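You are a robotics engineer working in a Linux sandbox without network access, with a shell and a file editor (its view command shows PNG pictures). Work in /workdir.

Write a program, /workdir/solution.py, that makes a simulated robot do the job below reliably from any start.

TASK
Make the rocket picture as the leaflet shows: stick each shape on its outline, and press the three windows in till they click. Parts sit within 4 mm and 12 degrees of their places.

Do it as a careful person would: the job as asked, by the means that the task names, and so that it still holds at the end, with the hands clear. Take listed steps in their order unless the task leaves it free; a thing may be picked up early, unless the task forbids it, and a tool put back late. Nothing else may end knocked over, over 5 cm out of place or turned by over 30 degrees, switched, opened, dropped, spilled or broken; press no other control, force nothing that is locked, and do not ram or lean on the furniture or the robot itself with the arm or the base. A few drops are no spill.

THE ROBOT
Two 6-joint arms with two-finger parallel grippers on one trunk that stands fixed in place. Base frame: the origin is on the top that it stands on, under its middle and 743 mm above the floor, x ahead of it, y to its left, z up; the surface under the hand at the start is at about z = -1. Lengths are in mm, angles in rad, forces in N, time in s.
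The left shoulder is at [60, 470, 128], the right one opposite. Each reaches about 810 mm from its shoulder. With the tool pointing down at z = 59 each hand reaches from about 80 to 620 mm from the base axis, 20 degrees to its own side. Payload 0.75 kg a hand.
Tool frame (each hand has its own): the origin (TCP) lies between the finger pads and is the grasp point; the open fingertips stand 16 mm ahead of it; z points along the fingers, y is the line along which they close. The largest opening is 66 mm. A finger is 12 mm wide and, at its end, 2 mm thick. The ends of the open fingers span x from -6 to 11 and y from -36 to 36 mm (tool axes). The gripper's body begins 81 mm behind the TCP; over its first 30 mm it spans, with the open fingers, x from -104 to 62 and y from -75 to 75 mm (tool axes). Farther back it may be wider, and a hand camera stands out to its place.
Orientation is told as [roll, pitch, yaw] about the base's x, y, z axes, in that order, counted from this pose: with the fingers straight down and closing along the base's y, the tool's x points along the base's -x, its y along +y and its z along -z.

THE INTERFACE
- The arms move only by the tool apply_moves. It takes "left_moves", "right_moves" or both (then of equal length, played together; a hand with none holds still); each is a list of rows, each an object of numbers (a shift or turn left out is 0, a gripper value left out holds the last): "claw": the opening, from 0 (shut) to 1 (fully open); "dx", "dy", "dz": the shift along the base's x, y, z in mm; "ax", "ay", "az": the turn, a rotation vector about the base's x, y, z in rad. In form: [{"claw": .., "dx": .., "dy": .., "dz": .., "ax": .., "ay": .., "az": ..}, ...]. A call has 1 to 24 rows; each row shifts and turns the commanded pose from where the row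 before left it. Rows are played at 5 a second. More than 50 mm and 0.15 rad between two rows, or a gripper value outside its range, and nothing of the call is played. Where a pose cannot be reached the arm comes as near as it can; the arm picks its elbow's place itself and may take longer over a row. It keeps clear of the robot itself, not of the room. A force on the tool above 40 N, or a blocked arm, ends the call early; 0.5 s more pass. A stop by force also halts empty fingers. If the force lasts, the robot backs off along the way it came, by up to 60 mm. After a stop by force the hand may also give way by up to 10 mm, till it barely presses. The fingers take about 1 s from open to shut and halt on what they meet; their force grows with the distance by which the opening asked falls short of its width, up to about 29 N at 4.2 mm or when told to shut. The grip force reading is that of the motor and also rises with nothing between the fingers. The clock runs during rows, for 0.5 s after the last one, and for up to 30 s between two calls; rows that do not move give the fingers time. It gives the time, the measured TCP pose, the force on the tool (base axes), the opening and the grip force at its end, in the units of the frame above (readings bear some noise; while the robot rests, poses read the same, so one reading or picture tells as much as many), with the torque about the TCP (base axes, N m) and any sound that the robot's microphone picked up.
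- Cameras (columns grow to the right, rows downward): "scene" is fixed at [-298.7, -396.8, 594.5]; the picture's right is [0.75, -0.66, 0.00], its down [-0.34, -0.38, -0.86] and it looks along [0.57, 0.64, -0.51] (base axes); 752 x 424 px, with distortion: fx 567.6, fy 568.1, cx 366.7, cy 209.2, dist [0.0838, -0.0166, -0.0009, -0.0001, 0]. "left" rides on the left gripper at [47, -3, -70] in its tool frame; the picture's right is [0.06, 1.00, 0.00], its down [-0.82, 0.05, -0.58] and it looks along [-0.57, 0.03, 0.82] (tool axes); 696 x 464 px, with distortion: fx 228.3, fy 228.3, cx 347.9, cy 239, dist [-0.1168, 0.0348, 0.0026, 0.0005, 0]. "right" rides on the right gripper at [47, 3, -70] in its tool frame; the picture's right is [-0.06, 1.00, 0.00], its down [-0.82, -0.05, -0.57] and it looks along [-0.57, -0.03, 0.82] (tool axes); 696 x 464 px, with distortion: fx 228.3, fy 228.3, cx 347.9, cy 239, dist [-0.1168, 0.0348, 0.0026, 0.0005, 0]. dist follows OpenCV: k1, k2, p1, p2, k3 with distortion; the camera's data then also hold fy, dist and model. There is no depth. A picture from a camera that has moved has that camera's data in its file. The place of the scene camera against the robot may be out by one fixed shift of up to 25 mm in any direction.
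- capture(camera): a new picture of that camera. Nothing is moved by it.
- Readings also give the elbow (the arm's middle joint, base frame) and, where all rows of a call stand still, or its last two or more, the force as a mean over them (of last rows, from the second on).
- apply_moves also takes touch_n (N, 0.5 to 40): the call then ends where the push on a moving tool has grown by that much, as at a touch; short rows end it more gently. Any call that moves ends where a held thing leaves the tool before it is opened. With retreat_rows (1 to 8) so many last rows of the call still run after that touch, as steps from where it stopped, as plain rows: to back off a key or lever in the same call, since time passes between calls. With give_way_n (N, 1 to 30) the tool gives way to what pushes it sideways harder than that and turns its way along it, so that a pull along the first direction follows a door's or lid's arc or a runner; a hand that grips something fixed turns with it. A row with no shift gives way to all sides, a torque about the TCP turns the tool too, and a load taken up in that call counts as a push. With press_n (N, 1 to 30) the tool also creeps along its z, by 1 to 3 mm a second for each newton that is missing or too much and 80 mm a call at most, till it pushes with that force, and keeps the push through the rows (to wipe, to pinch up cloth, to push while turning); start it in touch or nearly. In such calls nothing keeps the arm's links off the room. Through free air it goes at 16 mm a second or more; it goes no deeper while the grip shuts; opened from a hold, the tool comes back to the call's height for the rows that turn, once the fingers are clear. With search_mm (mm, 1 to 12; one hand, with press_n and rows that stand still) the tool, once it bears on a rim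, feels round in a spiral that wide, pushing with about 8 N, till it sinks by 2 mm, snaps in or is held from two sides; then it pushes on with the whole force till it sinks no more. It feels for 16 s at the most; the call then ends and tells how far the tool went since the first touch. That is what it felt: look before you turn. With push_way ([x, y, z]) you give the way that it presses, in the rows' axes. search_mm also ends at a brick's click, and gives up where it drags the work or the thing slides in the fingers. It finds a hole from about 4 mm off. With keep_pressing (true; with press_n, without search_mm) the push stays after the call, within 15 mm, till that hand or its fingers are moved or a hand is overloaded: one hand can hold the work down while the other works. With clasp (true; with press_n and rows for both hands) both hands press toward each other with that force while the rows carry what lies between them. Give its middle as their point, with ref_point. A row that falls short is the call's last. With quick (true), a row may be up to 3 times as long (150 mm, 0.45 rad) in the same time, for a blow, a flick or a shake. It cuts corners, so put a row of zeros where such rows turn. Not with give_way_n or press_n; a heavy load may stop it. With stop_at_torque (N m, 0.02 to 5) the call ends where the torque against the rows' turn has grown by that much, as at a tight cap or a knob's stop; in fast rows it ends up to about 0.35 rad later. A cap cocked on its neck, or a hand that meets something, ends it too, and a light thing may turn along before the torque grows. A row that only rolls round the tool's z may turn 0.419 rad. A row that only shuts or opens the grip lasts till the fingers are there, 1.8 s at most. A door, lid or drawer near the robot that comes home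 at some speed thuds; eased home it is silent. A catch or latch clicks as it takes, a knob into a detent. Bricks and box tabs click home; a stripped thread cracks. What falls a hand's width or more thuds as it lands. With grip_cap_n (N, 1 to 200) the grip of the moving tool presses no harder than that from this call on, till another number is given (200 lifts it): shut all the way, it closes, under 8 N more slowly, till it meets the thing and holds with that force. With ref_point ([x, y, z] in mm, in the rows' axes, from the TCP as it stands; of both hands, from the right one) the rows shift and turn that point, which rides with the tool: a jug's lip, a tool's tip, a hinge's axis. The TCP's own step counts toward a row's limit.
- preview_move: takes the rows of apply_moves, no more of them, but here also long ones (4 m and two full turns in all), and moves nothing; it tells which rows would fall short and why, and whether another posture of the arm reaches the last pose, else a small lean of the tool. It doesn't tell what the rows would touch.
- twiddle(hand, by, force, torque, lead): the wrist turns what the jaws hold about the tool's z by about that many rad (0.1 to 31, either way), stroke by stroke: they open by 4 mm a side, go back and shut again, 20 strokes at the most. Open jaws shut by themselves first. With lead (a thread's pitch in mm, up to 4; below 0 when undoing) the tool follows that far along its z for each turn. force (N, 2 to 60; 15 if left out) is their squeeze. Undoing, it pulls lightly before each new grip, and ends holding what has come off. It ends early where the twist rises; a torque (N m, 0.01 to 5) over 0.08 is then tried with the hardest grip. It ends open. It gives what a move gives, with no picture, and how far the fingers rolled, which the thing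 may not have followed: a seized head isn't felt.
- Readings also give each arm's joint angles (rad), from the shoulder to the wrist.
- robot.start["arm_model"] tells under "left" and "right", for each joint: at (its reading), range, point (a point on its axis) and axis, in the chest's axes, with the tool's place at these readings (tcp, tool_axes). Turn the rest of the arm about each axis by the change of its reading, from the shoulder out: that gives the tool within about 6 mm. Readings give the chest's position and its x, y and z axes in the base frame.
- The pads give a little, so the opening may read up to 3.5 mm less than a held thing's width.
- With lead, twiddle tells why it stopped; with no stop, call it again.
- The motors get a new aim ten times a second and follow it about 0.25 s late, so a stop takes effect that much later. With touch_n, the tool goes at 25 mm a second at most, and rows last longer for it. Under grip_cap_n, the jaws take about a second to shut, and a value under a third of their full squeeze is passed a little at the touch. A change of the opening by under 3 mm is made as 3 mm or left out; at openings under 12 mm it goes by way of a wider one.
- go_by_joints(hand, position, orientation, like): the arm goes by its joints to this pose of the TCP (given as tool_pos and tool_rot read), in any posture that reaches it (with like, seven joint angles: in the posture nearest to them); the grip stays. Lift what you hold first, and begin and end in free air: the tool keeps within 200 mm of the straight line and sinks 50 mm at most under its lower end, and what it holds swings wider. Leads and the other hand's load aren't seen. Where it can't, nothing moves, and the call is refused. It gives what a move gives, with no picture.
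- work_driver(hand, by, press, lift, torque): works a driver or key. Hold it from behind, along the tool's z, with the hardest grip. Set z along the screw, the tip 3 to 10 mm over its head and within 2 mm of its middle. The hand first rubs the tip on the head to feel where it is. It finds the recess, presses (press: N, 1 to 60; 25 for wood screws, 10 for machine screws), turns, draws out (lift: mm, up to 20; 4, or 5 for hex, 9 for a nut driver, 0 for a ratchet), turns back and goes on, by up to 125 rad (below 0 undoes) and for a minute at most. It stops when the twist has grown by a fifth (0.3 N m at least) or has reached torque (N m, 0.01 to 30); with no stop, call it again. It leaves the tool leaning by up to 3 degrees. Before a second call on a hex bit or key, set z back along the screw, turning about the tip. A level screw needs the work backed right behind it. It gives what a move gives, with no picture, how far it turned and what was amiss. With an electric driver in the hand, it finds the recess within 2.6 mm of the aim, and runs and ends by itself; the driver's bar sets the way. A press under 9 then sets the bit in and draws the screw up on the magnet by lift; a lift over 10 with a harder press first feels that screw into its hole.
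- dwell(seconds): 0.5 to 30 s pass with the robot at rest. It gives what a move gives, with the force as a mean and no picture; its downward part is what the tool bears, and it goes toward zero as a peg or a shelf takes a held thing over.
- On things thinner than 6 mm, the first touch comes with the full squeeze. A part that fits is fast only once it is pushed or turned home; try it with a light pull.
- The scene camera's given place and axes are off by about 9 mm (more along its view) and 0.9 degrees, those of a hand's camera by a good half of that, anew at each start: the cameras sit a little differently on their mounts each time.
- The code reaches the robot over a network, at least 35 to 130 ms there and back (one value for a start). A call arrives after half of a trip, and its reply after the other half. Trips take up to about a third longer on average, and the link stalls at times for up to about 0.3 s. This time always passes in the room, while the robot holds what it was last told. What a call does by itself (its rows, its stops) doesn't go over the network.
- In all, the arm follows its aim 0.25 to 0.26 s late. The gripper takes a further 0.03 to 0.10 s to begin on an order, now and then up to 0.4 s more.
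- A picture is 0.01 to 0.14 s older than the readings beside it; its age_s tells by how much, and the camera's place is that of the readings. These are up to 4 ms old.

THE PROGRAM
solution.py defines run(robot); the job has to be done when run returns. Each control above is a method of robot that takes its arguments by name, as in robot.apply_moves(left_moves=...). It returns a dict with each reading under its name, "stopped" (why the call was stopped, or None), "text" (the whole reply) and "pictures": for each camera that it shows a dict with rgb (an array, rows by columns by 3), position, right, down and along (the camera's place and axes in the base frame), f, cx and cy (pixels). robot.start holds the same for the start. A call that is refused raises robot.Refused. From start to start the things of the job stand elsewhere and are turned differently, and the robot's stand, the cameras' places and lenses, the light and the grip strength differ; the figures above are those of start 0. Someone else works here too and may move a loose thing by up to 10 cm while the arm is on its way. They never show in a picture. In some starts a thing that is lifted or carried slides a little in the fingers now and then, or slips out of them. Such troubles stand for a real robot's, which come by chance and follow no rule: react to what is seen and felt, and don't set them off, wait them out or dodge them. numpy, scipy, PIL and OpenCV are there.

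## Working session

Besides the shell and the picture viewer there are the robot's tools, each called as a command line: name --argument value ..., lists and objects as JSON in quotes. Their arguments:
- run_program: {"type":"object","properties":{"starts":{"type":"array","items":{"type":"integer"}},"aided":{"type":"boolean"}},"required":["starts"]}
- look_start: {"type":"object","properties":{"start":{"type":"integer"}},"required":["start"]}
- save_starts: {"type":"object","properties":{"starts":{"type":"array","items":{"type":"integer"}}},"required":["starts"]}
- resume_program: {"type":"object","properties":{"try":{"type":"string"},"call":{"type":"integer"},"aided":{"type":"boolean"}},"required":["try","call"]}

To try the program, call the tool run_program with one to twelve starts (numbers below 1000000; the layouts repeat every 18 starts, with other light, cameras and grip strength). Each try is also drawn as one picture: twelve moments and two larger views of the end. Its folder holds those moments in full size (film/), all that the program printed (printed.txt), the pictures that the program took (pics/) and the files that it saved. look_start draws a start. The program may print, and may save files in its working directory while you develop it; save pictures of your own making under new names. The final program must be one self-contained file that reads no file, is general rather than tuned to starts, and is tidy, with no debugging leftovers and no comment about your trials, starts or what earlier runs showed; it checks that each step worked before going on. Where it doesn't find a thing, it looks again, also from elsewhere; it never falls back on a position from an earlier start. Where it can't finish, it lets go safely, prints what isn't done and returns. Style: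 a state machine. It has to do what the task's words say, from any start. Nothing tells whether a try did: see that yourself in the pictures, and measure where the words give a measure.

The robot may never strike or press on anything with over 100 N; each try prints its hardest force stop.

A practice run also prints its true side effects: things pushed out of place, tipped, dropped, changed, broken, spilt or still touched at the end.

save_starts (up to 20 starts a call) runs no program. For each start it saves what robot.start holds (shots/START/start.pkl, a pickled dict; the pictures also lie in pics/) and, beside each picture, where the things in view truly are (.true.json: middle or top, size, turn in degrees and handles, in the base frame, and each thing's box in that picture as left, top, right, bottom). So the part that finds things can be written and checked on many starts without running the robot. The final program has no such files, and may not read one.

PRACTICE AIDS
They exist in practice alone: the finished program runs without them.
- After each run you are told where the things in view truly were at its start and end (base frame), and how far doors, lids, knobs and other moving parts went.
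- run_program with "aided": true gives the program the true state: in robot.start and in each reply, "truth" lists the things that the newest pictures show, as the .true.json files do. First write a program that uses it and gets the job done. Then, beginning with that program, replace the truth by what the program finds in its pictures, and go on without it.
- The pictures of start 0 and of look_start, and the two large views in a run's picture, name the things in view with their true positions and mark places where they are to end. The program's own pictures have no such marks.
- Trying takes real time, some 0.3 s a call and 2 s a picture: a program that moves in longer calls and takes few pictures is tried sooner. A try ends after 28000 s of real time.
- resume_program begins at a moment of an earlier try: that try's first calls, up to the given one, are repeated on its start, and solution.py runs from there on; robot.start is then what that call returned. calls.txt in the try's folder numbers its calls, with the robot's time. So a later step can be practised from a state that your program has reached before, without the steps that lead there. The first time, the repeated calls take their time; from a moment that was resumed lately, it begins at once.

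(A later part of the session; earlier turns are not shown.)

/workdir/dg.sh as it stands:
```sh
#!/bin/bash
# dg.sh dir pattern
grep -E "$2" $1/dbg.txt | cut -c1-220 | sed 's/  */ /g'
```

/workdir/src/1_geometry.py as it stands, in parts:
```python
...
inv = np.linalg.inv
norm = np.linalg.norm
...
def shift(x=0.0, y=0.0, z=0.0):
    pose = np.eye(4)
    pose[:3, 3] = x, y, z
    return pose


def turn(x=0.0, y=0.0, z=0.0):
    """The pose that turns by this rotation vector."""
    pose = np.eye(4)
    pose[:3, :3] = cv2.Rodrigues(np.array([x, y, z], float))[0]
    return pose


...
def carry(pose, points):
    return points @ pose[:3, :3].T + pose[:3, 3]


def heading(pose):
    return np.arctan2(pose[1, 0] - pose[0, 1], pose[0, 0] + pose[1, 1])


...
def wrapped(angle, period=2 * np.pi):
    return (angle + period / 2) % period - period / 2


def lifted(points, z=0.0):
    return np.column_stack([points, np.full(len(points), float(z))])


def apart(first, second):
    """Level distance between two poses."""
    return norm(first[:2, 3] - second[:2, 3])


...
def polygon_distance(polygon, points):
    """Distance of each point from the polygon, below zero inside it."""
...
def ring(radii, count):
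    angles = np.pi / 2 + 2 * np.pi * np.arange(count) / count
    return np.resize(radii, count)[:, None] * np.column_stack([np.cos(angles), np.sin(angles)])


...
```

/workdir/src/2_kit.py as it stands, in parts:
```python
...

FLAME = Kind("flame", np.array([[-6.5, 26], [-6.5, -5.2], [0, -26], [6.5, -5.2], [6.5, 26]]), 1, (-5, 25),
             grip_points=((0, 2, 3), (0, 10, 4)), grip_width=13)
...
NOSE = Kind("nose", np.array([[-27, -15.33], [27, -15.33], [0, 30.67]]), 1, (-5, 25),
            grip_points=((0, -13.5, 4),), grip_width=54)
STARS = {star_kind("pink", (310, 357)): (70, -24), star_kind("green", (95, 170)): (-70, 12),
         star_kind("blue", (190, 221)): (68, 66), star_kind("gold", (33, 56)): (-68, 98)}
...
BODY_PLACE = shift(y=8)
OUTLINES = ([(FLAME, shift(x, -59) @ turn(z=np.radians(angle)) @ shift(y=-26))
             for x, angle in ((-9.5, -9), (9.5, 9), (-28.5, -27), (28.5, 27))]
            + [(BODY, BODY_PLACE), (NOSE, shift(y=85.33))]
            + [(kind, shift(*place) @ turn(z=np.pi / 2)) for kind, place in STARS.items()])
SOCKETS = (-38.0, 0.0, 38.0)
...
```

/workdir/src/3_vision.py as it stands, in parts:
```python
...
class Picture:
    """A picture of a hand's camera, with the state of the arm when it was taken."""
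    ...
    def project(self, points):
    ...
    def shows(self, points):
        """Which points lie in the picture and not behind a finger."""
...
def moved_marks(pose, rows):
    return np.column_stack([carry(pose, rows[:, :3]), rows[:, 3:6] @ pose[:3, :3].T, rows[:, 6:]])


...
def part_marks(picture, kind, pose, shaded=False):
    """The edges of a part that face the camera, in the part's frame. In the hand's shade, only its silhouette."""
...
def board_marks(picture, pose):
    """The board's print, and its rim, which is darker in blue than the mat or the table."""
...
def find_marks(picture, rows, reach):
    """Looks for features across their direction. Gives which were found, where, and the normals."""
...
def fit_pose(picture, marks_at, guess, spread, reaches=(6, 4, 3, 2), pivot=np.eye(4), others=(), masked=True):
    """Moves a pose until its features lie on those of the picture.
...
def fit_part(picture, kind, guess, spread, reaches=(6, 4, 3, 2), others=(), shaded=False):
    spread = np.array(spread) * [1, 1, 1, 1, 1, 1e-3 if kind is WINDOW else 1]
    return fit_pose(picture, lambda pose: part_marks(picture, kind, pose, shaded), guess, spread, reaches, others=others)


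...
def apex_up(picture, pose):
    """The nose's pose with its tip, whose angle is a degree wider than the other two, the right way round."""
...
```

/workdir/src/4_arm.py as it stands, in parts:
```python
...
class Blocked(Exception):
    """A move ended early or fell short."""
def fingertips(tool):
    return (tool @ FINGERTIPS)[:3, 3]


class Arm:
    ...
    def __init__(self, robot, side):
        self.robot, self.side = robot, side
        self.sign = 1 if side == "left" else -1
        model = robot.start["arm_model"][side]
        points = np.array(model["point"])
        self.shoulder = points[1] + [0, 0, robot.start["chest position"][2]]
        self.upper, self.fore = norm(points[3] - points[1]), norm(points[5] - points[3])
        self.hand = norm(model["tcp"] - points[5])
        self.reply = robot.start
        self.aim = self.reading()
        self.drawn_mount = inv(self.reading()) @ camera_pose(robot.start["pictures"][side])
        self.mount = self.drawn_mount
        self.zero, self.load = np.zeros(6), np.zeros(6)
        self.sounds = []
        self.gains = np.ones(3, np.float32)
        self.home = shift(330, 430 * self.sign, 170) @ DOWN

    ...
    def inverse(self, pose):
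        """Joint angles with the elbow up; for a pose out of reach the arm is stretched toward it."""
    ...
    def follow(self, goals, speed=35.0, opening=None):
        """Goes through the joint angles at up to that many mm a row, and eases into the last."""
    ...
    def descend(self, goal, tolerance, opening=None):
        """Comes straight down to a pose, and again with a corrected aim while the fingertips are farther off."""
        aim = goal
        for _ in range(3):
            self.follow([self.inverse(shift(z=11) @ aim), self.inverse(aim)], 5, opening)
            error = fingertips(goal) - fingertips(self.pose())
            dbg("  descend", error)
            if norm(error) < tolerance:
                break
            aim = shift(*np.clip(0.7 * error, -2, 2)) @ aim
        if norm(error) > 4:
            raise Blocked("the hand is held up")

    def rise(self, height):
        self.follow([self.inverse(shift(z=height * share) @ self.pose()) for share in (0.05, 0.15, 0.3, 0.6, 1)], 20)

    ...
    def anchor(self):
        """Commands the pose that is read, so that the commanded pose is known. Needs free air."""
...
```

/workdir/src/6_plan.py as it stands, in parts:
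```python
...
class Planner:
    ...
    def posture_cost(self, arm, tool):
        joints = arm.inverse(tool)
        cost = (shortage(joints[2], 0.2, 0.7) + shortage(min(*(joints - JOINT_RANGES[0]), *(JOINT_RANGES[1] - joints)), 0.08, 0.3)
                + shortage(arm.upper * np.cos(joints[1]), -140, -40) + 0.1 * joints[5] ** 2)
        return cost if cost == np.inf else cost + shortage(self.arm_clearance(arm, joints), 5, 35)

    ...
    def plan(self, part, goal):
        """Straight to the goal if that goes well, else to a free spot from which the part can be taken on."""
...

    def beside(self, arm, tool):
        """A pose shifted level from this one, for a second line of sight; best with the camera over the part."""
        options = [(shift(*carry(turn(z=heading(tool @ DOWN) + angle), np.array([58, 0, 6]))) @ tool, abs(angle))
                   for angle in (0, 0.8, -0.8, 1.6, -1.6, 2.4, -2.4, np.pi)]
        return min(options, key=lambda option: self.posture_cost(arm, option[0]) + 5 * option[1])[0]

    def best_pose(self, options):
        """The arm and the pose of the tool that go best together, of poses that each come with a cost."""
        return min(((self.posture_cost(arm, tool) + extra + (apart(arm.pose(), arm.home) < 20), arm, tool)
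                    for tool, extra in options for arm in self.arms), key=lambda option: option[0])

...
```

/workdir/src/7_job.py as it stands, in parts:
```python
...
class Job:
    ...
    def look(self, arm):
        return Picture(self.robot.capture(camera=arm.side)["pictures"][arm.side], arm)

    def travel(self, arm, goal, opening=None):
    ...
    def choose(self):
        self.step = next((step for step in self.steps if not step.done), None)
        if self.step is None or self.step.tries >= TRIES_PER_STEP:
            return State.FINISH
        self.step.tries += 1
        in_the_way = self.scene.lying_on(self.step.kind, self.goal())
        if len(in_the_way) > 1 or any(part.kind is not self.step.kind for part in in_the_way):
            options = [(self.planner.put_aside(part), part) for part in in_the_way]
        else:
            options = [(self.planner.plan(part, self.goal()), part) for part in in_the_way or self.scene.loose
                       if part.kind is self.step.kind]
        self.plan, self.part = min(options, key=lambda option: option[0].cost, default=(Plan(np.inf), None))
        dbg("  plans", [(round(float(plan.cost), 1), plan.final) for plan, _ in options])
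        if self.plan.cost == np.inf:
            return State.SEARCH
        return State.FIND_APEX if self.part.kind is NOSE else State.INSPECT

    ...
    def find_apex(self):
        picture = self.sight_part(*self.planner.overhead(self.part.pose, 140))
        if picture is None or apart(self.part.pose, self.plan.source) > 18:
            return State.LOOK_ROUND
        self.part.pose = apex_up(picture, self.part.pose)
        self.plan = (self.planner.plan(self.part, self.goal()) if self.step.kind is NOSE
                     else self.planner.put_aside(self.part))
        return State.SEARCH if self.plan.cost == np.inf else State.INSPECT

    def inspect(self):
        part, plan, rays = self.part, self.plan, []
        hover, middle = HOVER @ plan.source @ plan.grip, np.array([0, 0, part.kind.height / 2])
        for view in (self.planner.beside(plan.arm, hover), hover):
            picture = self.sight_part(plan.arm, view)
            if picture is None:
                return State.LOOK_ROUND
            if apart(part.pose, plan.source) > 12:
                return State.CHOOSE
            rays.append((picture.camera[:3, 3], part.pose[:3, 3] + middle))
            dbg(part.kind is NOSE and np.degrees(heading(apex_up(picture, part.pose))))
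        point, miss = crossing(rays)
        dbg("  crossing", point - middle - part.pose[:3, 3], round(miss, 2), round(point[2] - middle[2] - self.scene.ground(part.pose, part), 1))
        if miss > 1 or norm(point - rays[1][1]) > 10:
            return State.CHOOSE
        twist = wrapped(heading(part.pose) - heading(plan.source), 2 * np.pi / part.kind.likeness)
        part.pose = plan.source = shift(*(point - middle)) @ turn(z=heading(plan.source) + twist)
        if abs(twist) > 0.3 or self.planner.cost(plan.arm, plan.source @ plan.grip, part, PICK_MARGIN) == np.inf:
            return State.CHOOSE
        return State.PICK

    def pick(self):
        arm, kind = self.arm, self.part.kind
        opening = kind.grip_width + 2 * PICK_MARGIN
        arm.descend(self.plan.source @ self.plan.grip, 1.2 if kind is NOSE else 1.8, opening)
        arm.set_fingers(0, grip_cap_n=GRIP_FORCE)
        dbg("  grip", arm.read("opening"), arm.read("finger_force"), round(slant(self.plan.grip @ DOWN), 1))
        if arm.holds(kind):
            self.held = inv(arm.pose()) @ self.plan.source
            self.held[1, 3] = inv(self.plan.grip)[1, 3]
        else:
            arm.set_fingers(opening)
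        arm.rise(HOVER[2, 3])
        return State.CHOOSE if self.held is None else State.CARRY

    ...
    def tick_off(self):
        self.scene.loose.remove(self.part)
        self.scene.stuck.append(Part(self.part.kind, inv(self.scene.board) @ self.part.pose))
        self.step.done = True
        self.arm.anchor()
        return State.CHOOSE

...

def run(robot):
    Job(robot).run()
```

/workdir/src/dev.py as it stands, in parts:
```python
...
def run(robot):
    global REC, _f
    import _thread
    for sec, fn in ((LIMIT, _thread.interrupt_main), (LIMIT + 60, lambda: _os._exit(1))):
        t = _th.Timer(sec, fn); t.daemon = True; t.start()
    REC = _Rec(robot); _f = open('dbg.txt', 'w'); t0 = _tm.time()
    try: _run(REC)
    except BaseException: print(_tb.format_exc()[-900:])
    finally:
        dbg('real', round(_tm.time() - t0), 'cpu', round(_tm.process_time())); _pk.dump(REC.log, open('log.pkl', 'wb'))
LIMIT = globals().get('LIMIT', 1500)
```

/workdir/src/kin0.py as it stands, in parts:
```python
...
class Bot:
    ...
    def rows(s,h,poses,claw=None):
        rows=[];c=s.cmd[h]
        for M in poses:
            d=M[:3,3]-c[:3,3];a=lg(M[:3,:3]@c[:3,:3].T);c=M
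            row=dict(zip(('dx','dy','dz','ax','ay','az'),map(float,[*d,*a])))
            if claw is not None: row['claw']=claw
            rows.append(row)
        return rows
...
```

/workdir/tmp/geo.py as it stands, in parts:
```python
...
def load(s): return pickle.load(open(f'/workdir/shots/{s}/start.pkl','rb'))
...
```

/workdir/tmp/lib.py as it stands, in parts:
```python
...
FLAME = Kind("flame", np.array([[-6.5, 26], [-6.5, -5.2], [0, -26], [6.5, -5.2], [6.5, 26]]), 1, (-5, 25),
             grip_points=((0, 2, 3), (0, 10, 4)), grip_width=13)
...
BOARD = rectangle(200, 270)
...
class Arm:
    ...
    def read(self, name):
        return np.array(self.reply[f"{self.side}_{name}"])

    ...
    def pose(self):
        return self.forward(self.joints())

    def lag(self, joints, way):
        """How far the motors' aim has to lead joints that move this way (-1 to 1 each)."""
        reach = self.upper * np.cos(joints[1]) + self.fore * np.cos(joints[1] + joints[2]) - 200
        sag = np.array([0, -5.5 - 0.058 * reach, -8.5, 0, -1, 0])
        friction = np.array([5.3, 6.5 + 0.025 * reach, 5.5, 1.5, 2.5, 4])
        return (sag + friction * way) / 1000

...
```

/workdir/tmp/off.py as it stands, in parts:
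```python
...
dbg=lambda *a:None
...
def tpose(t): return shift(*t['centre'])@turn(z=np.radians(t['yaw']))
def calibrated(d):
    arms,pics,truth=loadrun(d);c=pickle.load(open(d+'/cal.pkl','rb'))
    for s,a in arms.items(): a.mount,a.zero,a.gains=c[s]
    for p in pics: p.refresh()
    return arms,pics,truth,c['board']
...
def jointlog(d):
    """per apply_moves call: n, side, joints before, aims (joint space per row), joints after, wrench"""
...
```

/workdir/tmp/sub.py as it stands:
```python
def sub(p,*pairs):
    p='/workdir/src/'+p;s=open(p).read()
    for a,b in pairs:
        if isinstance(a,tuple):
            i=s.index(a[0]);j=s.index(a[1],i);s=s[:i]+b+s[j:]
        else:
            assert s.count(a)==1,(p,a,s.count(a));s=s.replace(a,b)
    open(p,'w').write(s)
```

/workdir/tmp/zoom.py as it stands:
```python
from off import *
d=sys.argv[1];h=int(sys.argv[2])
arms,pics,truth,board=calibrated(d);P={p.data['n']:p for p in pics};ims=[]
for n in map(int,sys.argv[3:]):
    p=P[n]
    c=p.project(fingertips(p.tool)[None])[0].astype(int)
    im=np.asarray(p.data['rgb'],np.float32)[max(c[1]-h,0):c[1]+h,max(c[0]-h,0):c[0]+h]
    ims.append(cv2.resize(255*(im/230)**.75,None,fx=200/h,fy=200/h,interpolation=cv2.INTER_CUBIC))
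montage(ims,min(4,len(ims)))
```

```bash
cd /workdir && ./dg.sh runs/016_start19 '.' | awk '/gold star$/{f=1} f' | head -50;  ./dg.sh runs/016_start18 '.' | grep -B14 -A16 '!!' | grep -v seen
```

```text
[433] INSPECT gold star
[435] travel [-0.36 -2.16 -0.16 -0.24 0.09 -0.27]
[436] LOOK_ROUND gold star
[438] travel [-0.08 0.54 0.61 0.05 -0.28 0.03]
[439] seen gold star [ 0.13 -0.16 0.74 0.01 -0.01 0.2 ] 0.9
[439] CHOOSE gold star
[439] plans [(7.6, True)]
[439] INSPECT gold star
[441] travel [-1.12 -2.49 -0.16 -0.37 -0.1 0.01]
[442] LOOK_ROUND gold star
[444] travel [ 0.56 -0.01 1.65 0.15 -0.16 0.17]
[445] seen gold star [-0.08 -0.05 0.9 0.01 -0.01 0. ] 0.91
[445] CHOOSE gold star
[445] plans [(7.6, True)]
[445] INSPECT gold star
[447] travel [ 0.1 -1.44 0.82 -0.43 -0.26 0.01]
[448] LOOK_ROUND gold star
[450] travel [ 0.59 0.64 2.06 0.16 -0.03 0.09]
[451] seen gold star [ 0.36 0.16 0.9 0.01 -0. -0.68] 0.91
[451] CHOOSE gold star
[451] plans [(7.6, True)]
[451] INSPECT gold star
[453] travel [-0.29 -2.36 1.46 -0.36 -0.11 -0.26]
[454] LOOK_ROUND gold star
[456] travel [ 0.14 0.79 2.48 0.34 -0.09 0.25]
[457] seen gold star [-0.24 -0.13 0.83 0. -0.01 0.59] 0.91
[457] CHOOSE gold star
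[457] plans [(7.6, True)]
[457] INSPECT gold star
[459] travel [-0.3 -2.36 1.54 -0.36 -0.1 -0.13]
[460] LOOK_ROUND gold star
[462] travel [0.6 0.37 1.75 0.07 0.03 0.21]
[463] seen gold star [ 0.13 -0.08 0.88 0.01 -0.01 0.03] 0.91
[463] CHOOSE gold star
[463] plans [(7.6, True)]
[463] INSPECT gold star
[465] travel [ 0.03 -1.63 3.63 -0.34 -0.28 -0.08]
[466] LOOK_ROUND gold star
[468] travel [-0.39 -0.12 3.56 0.13 -0.08 0.28]
[469] seen gold star [-0.2 0.28 0.78 0.01 -0. -0. ] 0.91
[469] CHOOSE gold star
[469] plans [(7.6, True)]
[469] INSPECT gold star
[471] travel [-0.36 -1.14 3.34 -0.4 -0.2 0.08]
[472] LOOK_ROUND gold star
[474] travel [-0.47 0.17 3.16 0.21 -0.07 0.27]
[475] seen gold star [ 0.04 -0.07 0.65 0. -0.01 0.13] 0.86
[475] CHOOSE gold star
[475] plans [(7.6, True)]
[475] INSPECT gold star
[228] INSPECT window
[229] travel [ 1.76 -0.62 1.38 -0.38 -0.17 0.07]
[230] False
[231] travel [ 0.24 -1.34 0.07 -0.19 0.03 0.13]
[232] False
[232] crossing [-0.59 0.98 1.32] 0.14 -1.7
[232] PICK window
[233] descend [-0.97 -1.75 1.58]
[234] descend [-1.17 -0.99 3.59]
[235] descend [ 1.69 0.74 -5.52]
[235] !! stopped the hand is held up
[235] RECOVER window
[237] CHOOSE window
[237] plans [(12.9, True)]
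[237] INSPECT window
[238] travel [-0.45 -0.53 4.18 -0.52 0. 0.03]
[239] False
[240] travel [ 1.6 1.19 -3.01 0.29 0.2 -0.08]
[241] False
[241] crossing [-0.18 0.35 0.42] 0.1 -2.0
[241] PICK window
[242] descend [ 2.15 -0.04 -3.26]
[243] descend [ 1.35 0.56 -0.75]
```

```bash
cd /workdir/tmp && timeout 200 python3 zoom.py ../runs/016_start19 200 131 163 436 439; cat > j1.py <<'E'
from off import *
d=sys.argv[1];a0,a1=map(int,sys.argv[2:4])
for n,a,q0,A,q1,w,_ in jointlog(d):
    if a0<=n<=a1: print(n,a.side[0],len(A),q1[:3],'move',((q1-q0)*1000).round()[:3],'last-way',((A[-2]-q1)*1000).round(1)[:3],'end',((A[-1]-q1)*1000).round(1)[:3],'lag0',(a.lag(q1,0)*1000).round(1)[1:3])
E
python3 j1.py ../runs/016_start18 229 243;python3 j1.py ../runs/016_start19 436 475 | awk 'NR%2==0'
```

```text
229 l 14 [-1.12 -0.63  0.85] move [-366.  416. -656.] last-way [ -2.9 -11.  -15.3] end [  2.4 -26.   -9.8] lag0 [-25.2  -8.5]
231 l 9 [-1.04 -0.4   0.43] move [  75.  226. -412.] last-way [  4.9  -5.4 -25.6] end [ -0.4 -21.5 -20.1] lag0 [-27.6  -8.5]
233 l 13 [-1.04 -0.38  0.51] move [ 1. 26. 78.] last-way [ -1.7 -12.   -6.5] end [ -1.7 -28.  -12. ] lag0 [-27.6  -8.5]
234 l 10 [-1.04 -0.37  0.5 ] move [ -1.   9. -12.] last-way [ -3.  -17.7  -5.4] end [ -3.  -33.6 -10.9] lag0 [-27.7  -8.5]
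235 l 11 [-1.05 -0.38  0.5 ] move [ -5. -14.  -2.] last-way [ 0.3 -4.4 -8.8] end [  0.3 -20.4 -14.3] lag0 [-27.6  -8.5]
236 l 9 [-1.05 -0.39  0.46] move [ -0. -11. -41.] last-way [  0.4 -43.6 -15. ] end [  0.4 -29.3  -9.5] lag0 [-27.7  -8.5]
238 l 8 [-1.12 -0.62  0.84] move [ -68. -242.  380.] last-way [ -5.2 -48.9   0.7] end [  0.1 -33.9  -4.8] lag0 [-25.3  -8.5]
240 l 9 [-1.05 -0.41  0.43] move [  68.  217. -411.] last-way [  9.   -3.9 -20.6] end [  3.7 -19.9 -15.1] lag0 [-27.6  -8.5]
242 l 14 [-1.05 -0.38  0.5 ] move [ 1. 28. 71.] last-way [ 2.5 -5.1 -4.2] end [  2.5 -21.1  -9.7] lag0 [-27.6  -8.5]
243 l 9 [-1.05 -0.37  0.5 ] move [ 1.  7. -5.] last-way [ 4.  -5.1 -6.3] end [  4.  -21.1 -11.8] lag0 [-27.7  -8.5]Traceback (most recent call last):
  File "/workdir/tmp/j1.py", line 4, in <module>
    if a0<=n<=a1: print(n,a.side[0],len(A),q1[:3],'move',((q1-q0)*1000).round()[:3],'last-way',((A[-2]-q1)*1000).round(1)[:3],'end',((A[-1]-q1)*1000).round(1)[:3],'lag0',(a.lag(q1,0)*1000).round(1)[1:3])
                                                                                                 ~^^^^
IndexError: index -2 is out of bounds for axis 0 with size 1
```

View /workdir/tmp/a.png

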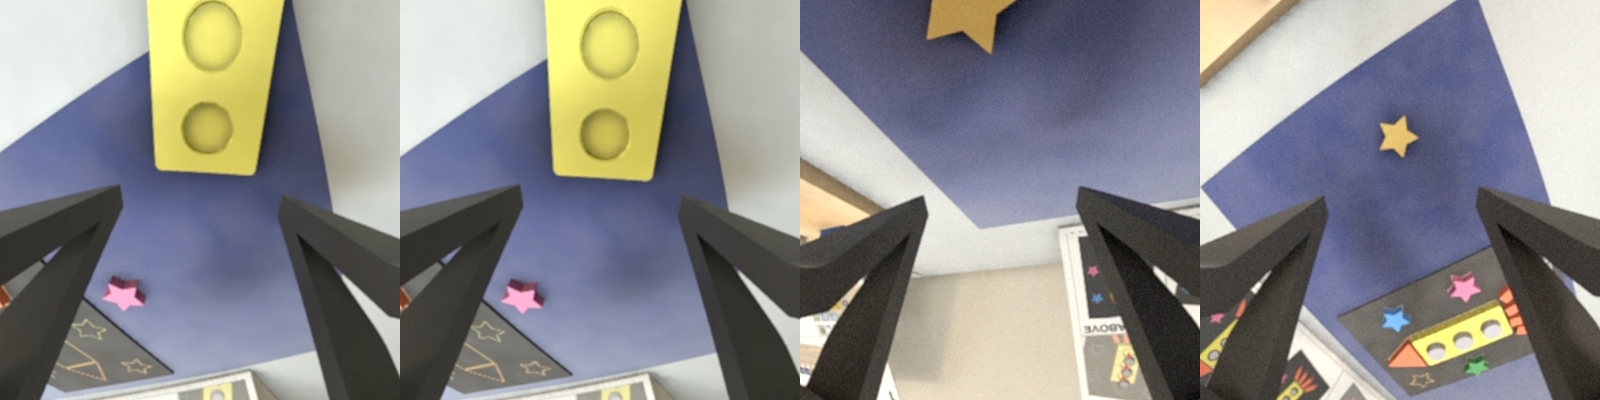

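```bash
cd /workdir/tmp && cat > j2.py <<'E'
from off import *
import re
R=[]
for d in sys.argv[1:]:
    D={int(m[1]):np.array(m[2].split(),float) for m in re.finditer(r'\[(\d+)\]\s+descend \[(.*)\]',open(d+'/dbg.txt').read())}
    for n,a,q0,A,q1,w,_ in jointlog(d):
        if n in D and n-1 not in D and D[n][2]>-6:
            r=a.upper*np.cos(q1[1])+a.fore*np.cos(q1[1]+q1[2]);e=carry(turn(z=-q1[0]),D[n]);R.append((r,*e,*((A[-1]-q1-a.lag(q1,0))*1000)[:3]))
R=np.array(R)
for lo,hi in ((0,300),(300,400),(400,480),(480,560),(560,620),(620,800)):
    m=(R[:,0]>=lo)&(R[:,0]<hi)
    if m.any():print(lo,m.sum(),R[m,1:].mean(0).round(1),R[m,1:].std(0).round(1))
E
python3 j2.py ../runs/01[56]_*; cat > q12.py <<'E'
from off import *
# mean residual (mm, outward) of each outline point for stuck parts, z from the board print
R={}
for d in sys.argv[1:]:
    log=pickle.load(open(d+'/log.pkl','rb'))
    arms,pics,truth,board=calibrated(d)
    for p in pics:
        n=p.data['n']
        if p.tool[2,3]>80 or polygon_distance(BOARD,carry(inv(board),p.tool[None,:3,3]))[0]>0 or p.opening<60: continue
        T=log[n]['r']['truth'];B=[t for t in T if t['name']=='picture board']
        if not B: continue
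        f=fit_pose(p,lambda q:board_marks(p,q),board,[6,6,3,.004,.004,.02],(14,9,6,4,2,2),shift(*carry(inv(board),p.tool[:3,3])[:2]))
        if f.count<70: continue
        for t in T:
            r=inv(tpose(B[0])@shift(z=2))@tpose(t);k=FLAME
            if t['name'][:4]!='flam' or t['tilt'] or abs(r[0,3])>100 or abs(r[1,3])>135:continue
            g=f.pose@shift(r[0,3],r[1,3])@turn(z=heading(r))
            if apart(g,p.tool)>35: continue
            h=fit_part(p,k,g,[3,3,.01,.0005,.0005,.1],(6,4,3,2,2))
            L=part_marks(p,k,h.pose);rows=moved_marks(h.pose,L);ok,sp,nm=find_marks(p,rows,3);ok&=p.shows(rows[:,:3]);px=p.project(rows[:,:3])
            out=p.project(rows[:,:3]-np.cross([0,0,1],rows[:,3:6]))-px;o=((sp-px)*nm).sum(1)/(out*nm).sum(1)
            for l,v in zip(L[ok],o[ok]):
                R.setdefault(('foot' if l[2]<1 else 'brink' if abs(l[6]-l[7])<.01 else 'top','base' if l[1]>25.5 else 'side%d'%(l[1]//10) if l[1]>-5.2 else 'taper%d'%(-l[1]//7)),[]).append(v)
for k,v in sorted(R.items()): print(*k,len(v),np.median(v).round(2),np.std(v).round(2),end=' | ')
E
timeout 400 python3 q12.py ../runs/01[56]_*
```

```text
0 8 [-1.2  0.1 -0.8 -0.4  0.7  2.9] [0.3 0.6 0.9 1.7 2.5 1.2]
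300 20 [-0.8  0.4 -0.4  1.  -0.3  2.1] [0.9 0.7 0.7 2.  1.8 3.1]
400 21 [-0.8  0.3 -0.6  0.8 -0.1  2.5] [0.8 0.6 0.8 1.5 2.4 3.1]
480 56 [-0.2  0.1 -0.6  0.2  0.6  0.9] [0.9 0.9 1.  1.7 3.1 4.8]
560 6 [ 0.5  0.1 -1.8  0.1  2.5  1.3] [0.6 1.5 2.2 2.1 2.1 6. ]
brink base 45 0.11 0.63 | brink side-1 8 -0.14 0.14 | brink side0 20 -0.07 0.08 | brink side1 20 -0.04 0.07 | brink side2 8 -0.07 0.12 | brink taper1 16 -0.08 0.13 | brink taper2 12 0.07 0.1 | brink taper3 8 0.19 0.2 | foot base 75 -0.02 0.75 | foot side-1 40 -0.04 0.42 | foot side0 100 0.01 0.36 | foot side1 100 -0.02 0.38 | foot side2 40 -0.06 0.29 | foot taper1 56 0.03 0.36 | foot taper2 42 0.24 0.38 | foot taper3 28 0.42 0.4 | top base 75 0.06 0.29 | top side-1 80 0.05 0.18 | top side0 200 0.07 0.16 | top side1 200 0.04 0.19 | top side2 80 0.03 0.24 | top taper1 184 0.0 0.24 | top taper2 138 0.16 0.28 | top taper3 92 0.33 0.28 | 
```

```bash
cd /workdir/tmp && python3 - <<'E'
from sub import sub
sub('2_kit.py',('[-6.5, -5.2], [0, -26], [6.5, -5.2]','[-6.5, -4.8], [0, -27.3], [6.5, -4.8]'))
sub('4_arm.py',
(('        for _ in range(3):\n            self.follow([self.inverse(shift(z=11)','    def rise'),'''        for attempt in range(5):
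            self.follow([self.inverse(shift(z=11) @ aim), self.inverse(aim)], 5, opening)
            error = fingertips(goal) - fingertips(self.pose())
            dbg("  descend", error)
            if norm(error) < tolerance + 0.5 * attempt:
                return
            if error[2] < -4 and self.read("wrist_force")[2] > 10:
                break
            aim = shift(*np.clip(0.5 * error, -1.5, 1.5)) @ aim
        raise Blocked("the hand is held up")

'''),
('        self.sounds = []\n','        self.sounds, self.picture = [], None\n'))
sub('6_plan.py',
(('    def beside','    def best_pose'),'''    def beside(self, arm, tool, part):
        """A pose shifted level from this one that gives a second line of sight to the part, as steep as may be."""
        def cost(pose):
            corners = carry(inv(pose) @ part.pose, lifted(part.kind.outline * (1 + 8 / part.kind.radius), 10))
            return (self.posture_cost(arm, pose) + apart(pose @ arm.mount, part.pose) / 10
                    + 60 * np.mean(~arm.picture.shows(carry(arm.picture.tool, corners))))

        return min((shift(*way, 8) @ tool for way in ring([58], 16)), key=cost)

'''))
sub('7_job.py',
('''        return Picture(self.robot.capture(camera=arm.side)["pictures"][arm.side], arm)
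''','''        arm.picture = Picture(self.robot.capture(camera=arm.side)["pictures"][arm.side], arm)
        return arm.picture
'''),
('beside(plan.arm, hover)','beside(plan.arm, hover, part)'),
('            dbg(part.kind is NOSE and np.degrees(heading(apex_up(picture, part.pose))))\n','            dbg(part.kind is NOSE and ("apex yaw", np.degrees(heading(apex_up(picture, part.pose)))))\n'),
('shift(*(point - middle))','shift(*((point + rays[1][1]) / 2 - middle))'),
('1.2 if kind is NOSE else 1.8','1.3 if kind is NOSE else 2'),
('''        self.step.done = True
        self.arm.anchor()
''','''        self.step.done = True
'''),
('''        self.step.tries += 1
''','''        self.step.tries += 1
        self.arm.anchor()
'''),
('''        self.part.pose = apex_up(picture, self.part.pose)
''','''        self.part.pose = apex_up(picture, self.part.pose)
        dbg("apex yaw", np.degrees(heading(self.part.pose)))
'''))
sub('dev.py',("        dbg('real'","""        if 'truth' in robot.start:
            T = robot.capture(camera='scene')['truth']; _pk.dump(T, open('end.pkl', 'wb')); print(_judge([(t['name'], *t['centre'], t['yaw']) for t in T]))
        dbg('real'"""),
("def run(robot):","""def _judge(T):
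    b = [t for t in T if 'board' in t[0]][0]; B = shift(*b[1:4]) @ turn(z=np.radians(b[4])); o = []; ok = 0
    for t in T:
        r = inv(B) @ shift(*t[1:4]) @ turn(z=np.radians(t[4])); c = t[0][0]
        G = {'r': [BODY_PLACE], 'n': [shift(y=93)], 'f': [p for _, p in OUTLINES[:4]], 's': [shift(*p) for p in STARS.values()], 'w': [shift(y=8 + y) for y in SOCKETS]}.get(c)
        if not G: continue
        g = min(G, key=lambda g: apart(g, r)); e = apart(g, r); a = np.degrees(abs(wrapped(heading(r) - heading(g), 2 * np.pi / {'r': 2, 's': 5, 'w': 1e6}.get(c, 1))))
        good = e < 4 and a < 12 and (13 <= r[2, 3] <= 15 if c == 'w' else 6 <= r[2, 3] <= 8); ok += good
        o.append(f"{c}{e:.1f}/{(r[2, 3] if c == 'w' else a):.0f}{'' if good else '!!'}")
    return f'JUDGE {ok}/13 ' + ' '.join(o)
def run(robot):"""))
E
cd ..; ./dg.sh runs/016_start18 'apex'; ./dg.sh runs/016_start19 'apex';./dg.sh runs/016_start19 '.' | grep -A22 'PRESS' | grep -E 'lower|>>|line' | head -30; cat tmp/e7.py | head -40; ./build.sh
```

```text
[276] apex [60.03 60. 59.97] 4.449574759381969
[282] apex [60.07 60.18 59.75] 37.04441156859335
[284] apex [59.39 60.54 60.07] 31.32223652865793
[297] apex [59.63 60.14 60.23] 2.337023147490872
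[301] apex [60.18 59.81 60. ] 4.191716889245467
[303] apex [59.95 59.94 60.12] 24.667520961468114
[298] apex [60.03 60.08 59.88] 0.7086290940406718
[301] apex [60.21 60.05 59.75] 9.008098750177439
[303] apex [60.11 60.01 59.88] 32.43963768489434
[209] line [-0.19 1.77]
[210] line [-0.34 0.88]
[211] lower 3.8 2 [-0.55 -0.69 4.06] [-0.65 -0.22 -3.49]
[212] lower 0 4 [-0.81 -1.3 5.18] [ 0.09 -0.01 0. ]
[213] lower 0 12 [-0.11 -0.71 14.08] [ 0.1 0. -0.1]
[214] >> {'heard': 'snap'}
[214] lower 0 18 [-1.07 -1.42 19.62] [-0.01 -0.22 -0.9 ]
[215] lower 0 0 [0.83 2.08 2.56] [-0.2 0.3 -0.1]
[256] line [-0.17 -0.27]
[257] lower 6.3 2 [-1.83 3.05 3.4 ] [-0.71 1.92 -5.73]
[258] lower 0 4 [-1.85 2.77 5.58] [ 0.09 -0.09 -0.1 ]
[259] >> {'heard': 'snap'}
[259] lower 0 12 [ 0.88 -1.4 16.49] [-0.3 -0.76 -1.02]
[260] lower 0 0 [ 0.31 -0.69 -0.12] [ 0.83 -0.74 0.89]
[289] line [ 0.09 -0.16]
[290] lower 7.4 2 [-1.91 -2.44 3.24] [-0.47 -1.39 -6.66]
[291] lower 0 4 [-3. -3.75 3.67] [-0.12 -0.14 -0.02]
[292] >> {'heard': 'snap'}
[292] lower 0 12 [ 1.08 1.36 13.9 ] [ 0.2 0.3 -1.2]
[293] lower 0 0 [3.07 4.54 1.06] [-0. 0.1 0. ]
LIMIT=500
def run(robot):
    import pickle;robot.start['pictures']['right']=robot.start['pictures']['left']
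    job=Job(robot);c=pickle.loads(bytes.fromhex(CAL))
    for a in job.arms: a.mount,a.zero,a.gains=c[a.side];a.drawn_mount=c[a.side+'d']
    a=job.arms[0];a.anchor();board=c['board']
    def tr(tag):
        r=robot.capture(camera='left');dbg(tag,' '.join(t['name'][:1]+str([int(v) for v in t['centre']+[t['yaw']]]) for t in r['truth'] if t['name'][:3] in WATCH));return Picture(r['pictures']['left'],a)
    a.follow([a.inverse(shift(*(board@shift(y=8))[:2,3],70)@DOWN)])
    WATCH=('win','pic')
    p=tr('start');f=fit_part(p,BODY,board@shift(y=9),[3,3,1,.005,.005,.1],(10,6,4,2,2));body=levelled(f.pose);dbg(f.share)


    tool=shift(*(body@shift(0,0,30))[:3,3])@DOWN@inv(FINGERTIPS);rng=np.random.default_rng(1)
    a.follow([a.inverse(tool)])
    def vis():
        p=job.look(a);f=fit_part(p,BODY,body,[3,3,1,.01,.01,.1],(6,4,2,2),others=[(WINDOW,body@shift(0,y,7)) for y in SOCKETS]);return (body@inv(f.pose)@p.tool@FINGERTIPS)[:3,3],(p.tool@FINGERTIPS)[:3,3]
    for name,back,shares in(('all',[12,-20,15,14,14,14],(1,1,.6,.3,.1,0,0)),('allfast',[12,-20,15,14,14,14],(1,1,.4,0,0)),('wrist',[0,0,0,14,14,0],(1,1,.6,.3,.1,0,0)),('wristfast',[0,0,0,14,14,0],(1,0)),('wristdither',[0,0,0,12,12,0],(1,-.8,.6,-.45,.3,-.2,.1,0))):
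        back=np.array(back)/1e3;E=[]
        a.follow([a.inverse(shift(z=10)@tool),a.inverse(tool)]);
        for k in range(8):
            q=a.inverse(tool)+rng.uniform(-3e-3,3e-3,6)*(back!=0);way=-np.sign(back)
            a.play([a.forward(q-a.zero+back*s+a.lag(q,way*(-1 if s==1 else 1)*(name!='wristdither'))) for s in shares]+[a.forward(q-a.zero+a.lag(q,0))])
            g=(a.forward(q)@FINGERTIPS)[:3,3];v,pt=vis();r=(a.pose()@FINGERTIPS)[:3,3];E.append(np.r_[r-g,v-g,v-r,v-pt])
        dbg(name,'mean',np.mean(E,0)[:6],'sd read/vis/vis-read/vis-pic',np.std(E,0))
CAL='800495ef040000000000007d94288c046c656674948c166e756d70792e5f636f72652e6d756c74696172726179948c0c5f7265636f6e7374727563749493948c056e756d7079948c076e6461727261799493944b0085944301629487945294284b014b044b04869468058c0564747970659493948c02663894898887945294284b038c013c944e4e4e4affffffff4affffffff4b007494628943808875739f45a9ab3f69d6f5d6e525eabf57aedfcd905de2bf08031a38770e484043c5e4ef08f4ef3f118f6cdda07da63f296176e7e51aa03fc084e4aa7ea120c0cbaa8b1e0d2040bf1b85b8bb9e64e2bf020568e68f2fea3f7a7cadfdbb4d51c0000000000000000000000000000000000000000000000000000000000000f03f94749462680468074b008594680987945294284b014b0685946811894330e056397ce9ec803f2bf787ff0e365c3fd069932865d445bf2367b98786de74bfe9a3ea5abaaa853f8ec88d7b0e03b6bf94749462680468074b008594680987945294284b014b038594680e8c02663494898887945294284b0368124e4e4e4affffffff4affffffff4b0074946289430c77ff783fafd17b3f21fe853f9474946287948c05726967687494680468074b008594680987945294284b014b044b04869468118943800b6d76bc39c0b1bf8f7eebca8018eabf9fb1c6a52163e2bf7823f05d27ec4840ba46948c44ecef3ff6682b51be96adbf04e94bf292a4a3bf80e0957dc818164047bd45a854765fbfe5f213ee956de2bf7a110a073d29ea3f16418a0d60b652c0000000000000000000000000000000000000000000000000000000000000f03f94749462680468074b008594680987945294284b014b0685946811894330e13b713f5e2f813f8144370072c9833fa5984d9439f28bbfa4b6b1c7928284bf7ad8d701407856bfad1791570556c03f94749462680468074b008594680987945294284b014b038594682289430c1120763f3ec27d3fa996863f9474946287948c05626f61726494680468074b008594680987945294284b014b044b04869468118943801aee824b9c16b1bf449e989cbaedef3f000000000000000011f8dd5f507d7640449e989cbaedefbf1aee824b9c16b1bf0000000000000000895cb336eb27674000000000000000000000000000000000000000000000f03f18b621bd2d26e7bf000000000000000000000000000000000000000000000000000000000000f03f947494628c056c65667464946804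68074b008594680987945294284b014b044b048694680e8c02663894898887945294284b0368124e4e4e4affffffff4affffffff4b0074946289438095e93474d35fae3f1b4d810a371beabfac3f90c07668e2bfd8182a8d6e814740f684b0c98ff1ef3f34789f080c49a93f515471fe5ad9a03f8054554fb6ba0dc04845665b7696593fee6aa9b92670e2bf619416ca6f27ea3f1cf492cfcc6d51c0000000000000000000000000000000000000000000000000000000000000f03f947494628c0672696768746494680468074b008594680987945294284b014b044b048694684989438059996c7c64bfaebffa2cbde0311feabfe6b055ae3162e2bfd8b68899e7c44740f645b69b36f1ef3f66671da210fca8bff7e2175e7deca1bfd0b39f22aca30540452dfb6bb3ca413f415f91efeb6ae2bf6400ac93212bea3f3a35210e214d51c0000000000000000000000000000000000000000000000000000000000000f03f94749462752e'
```

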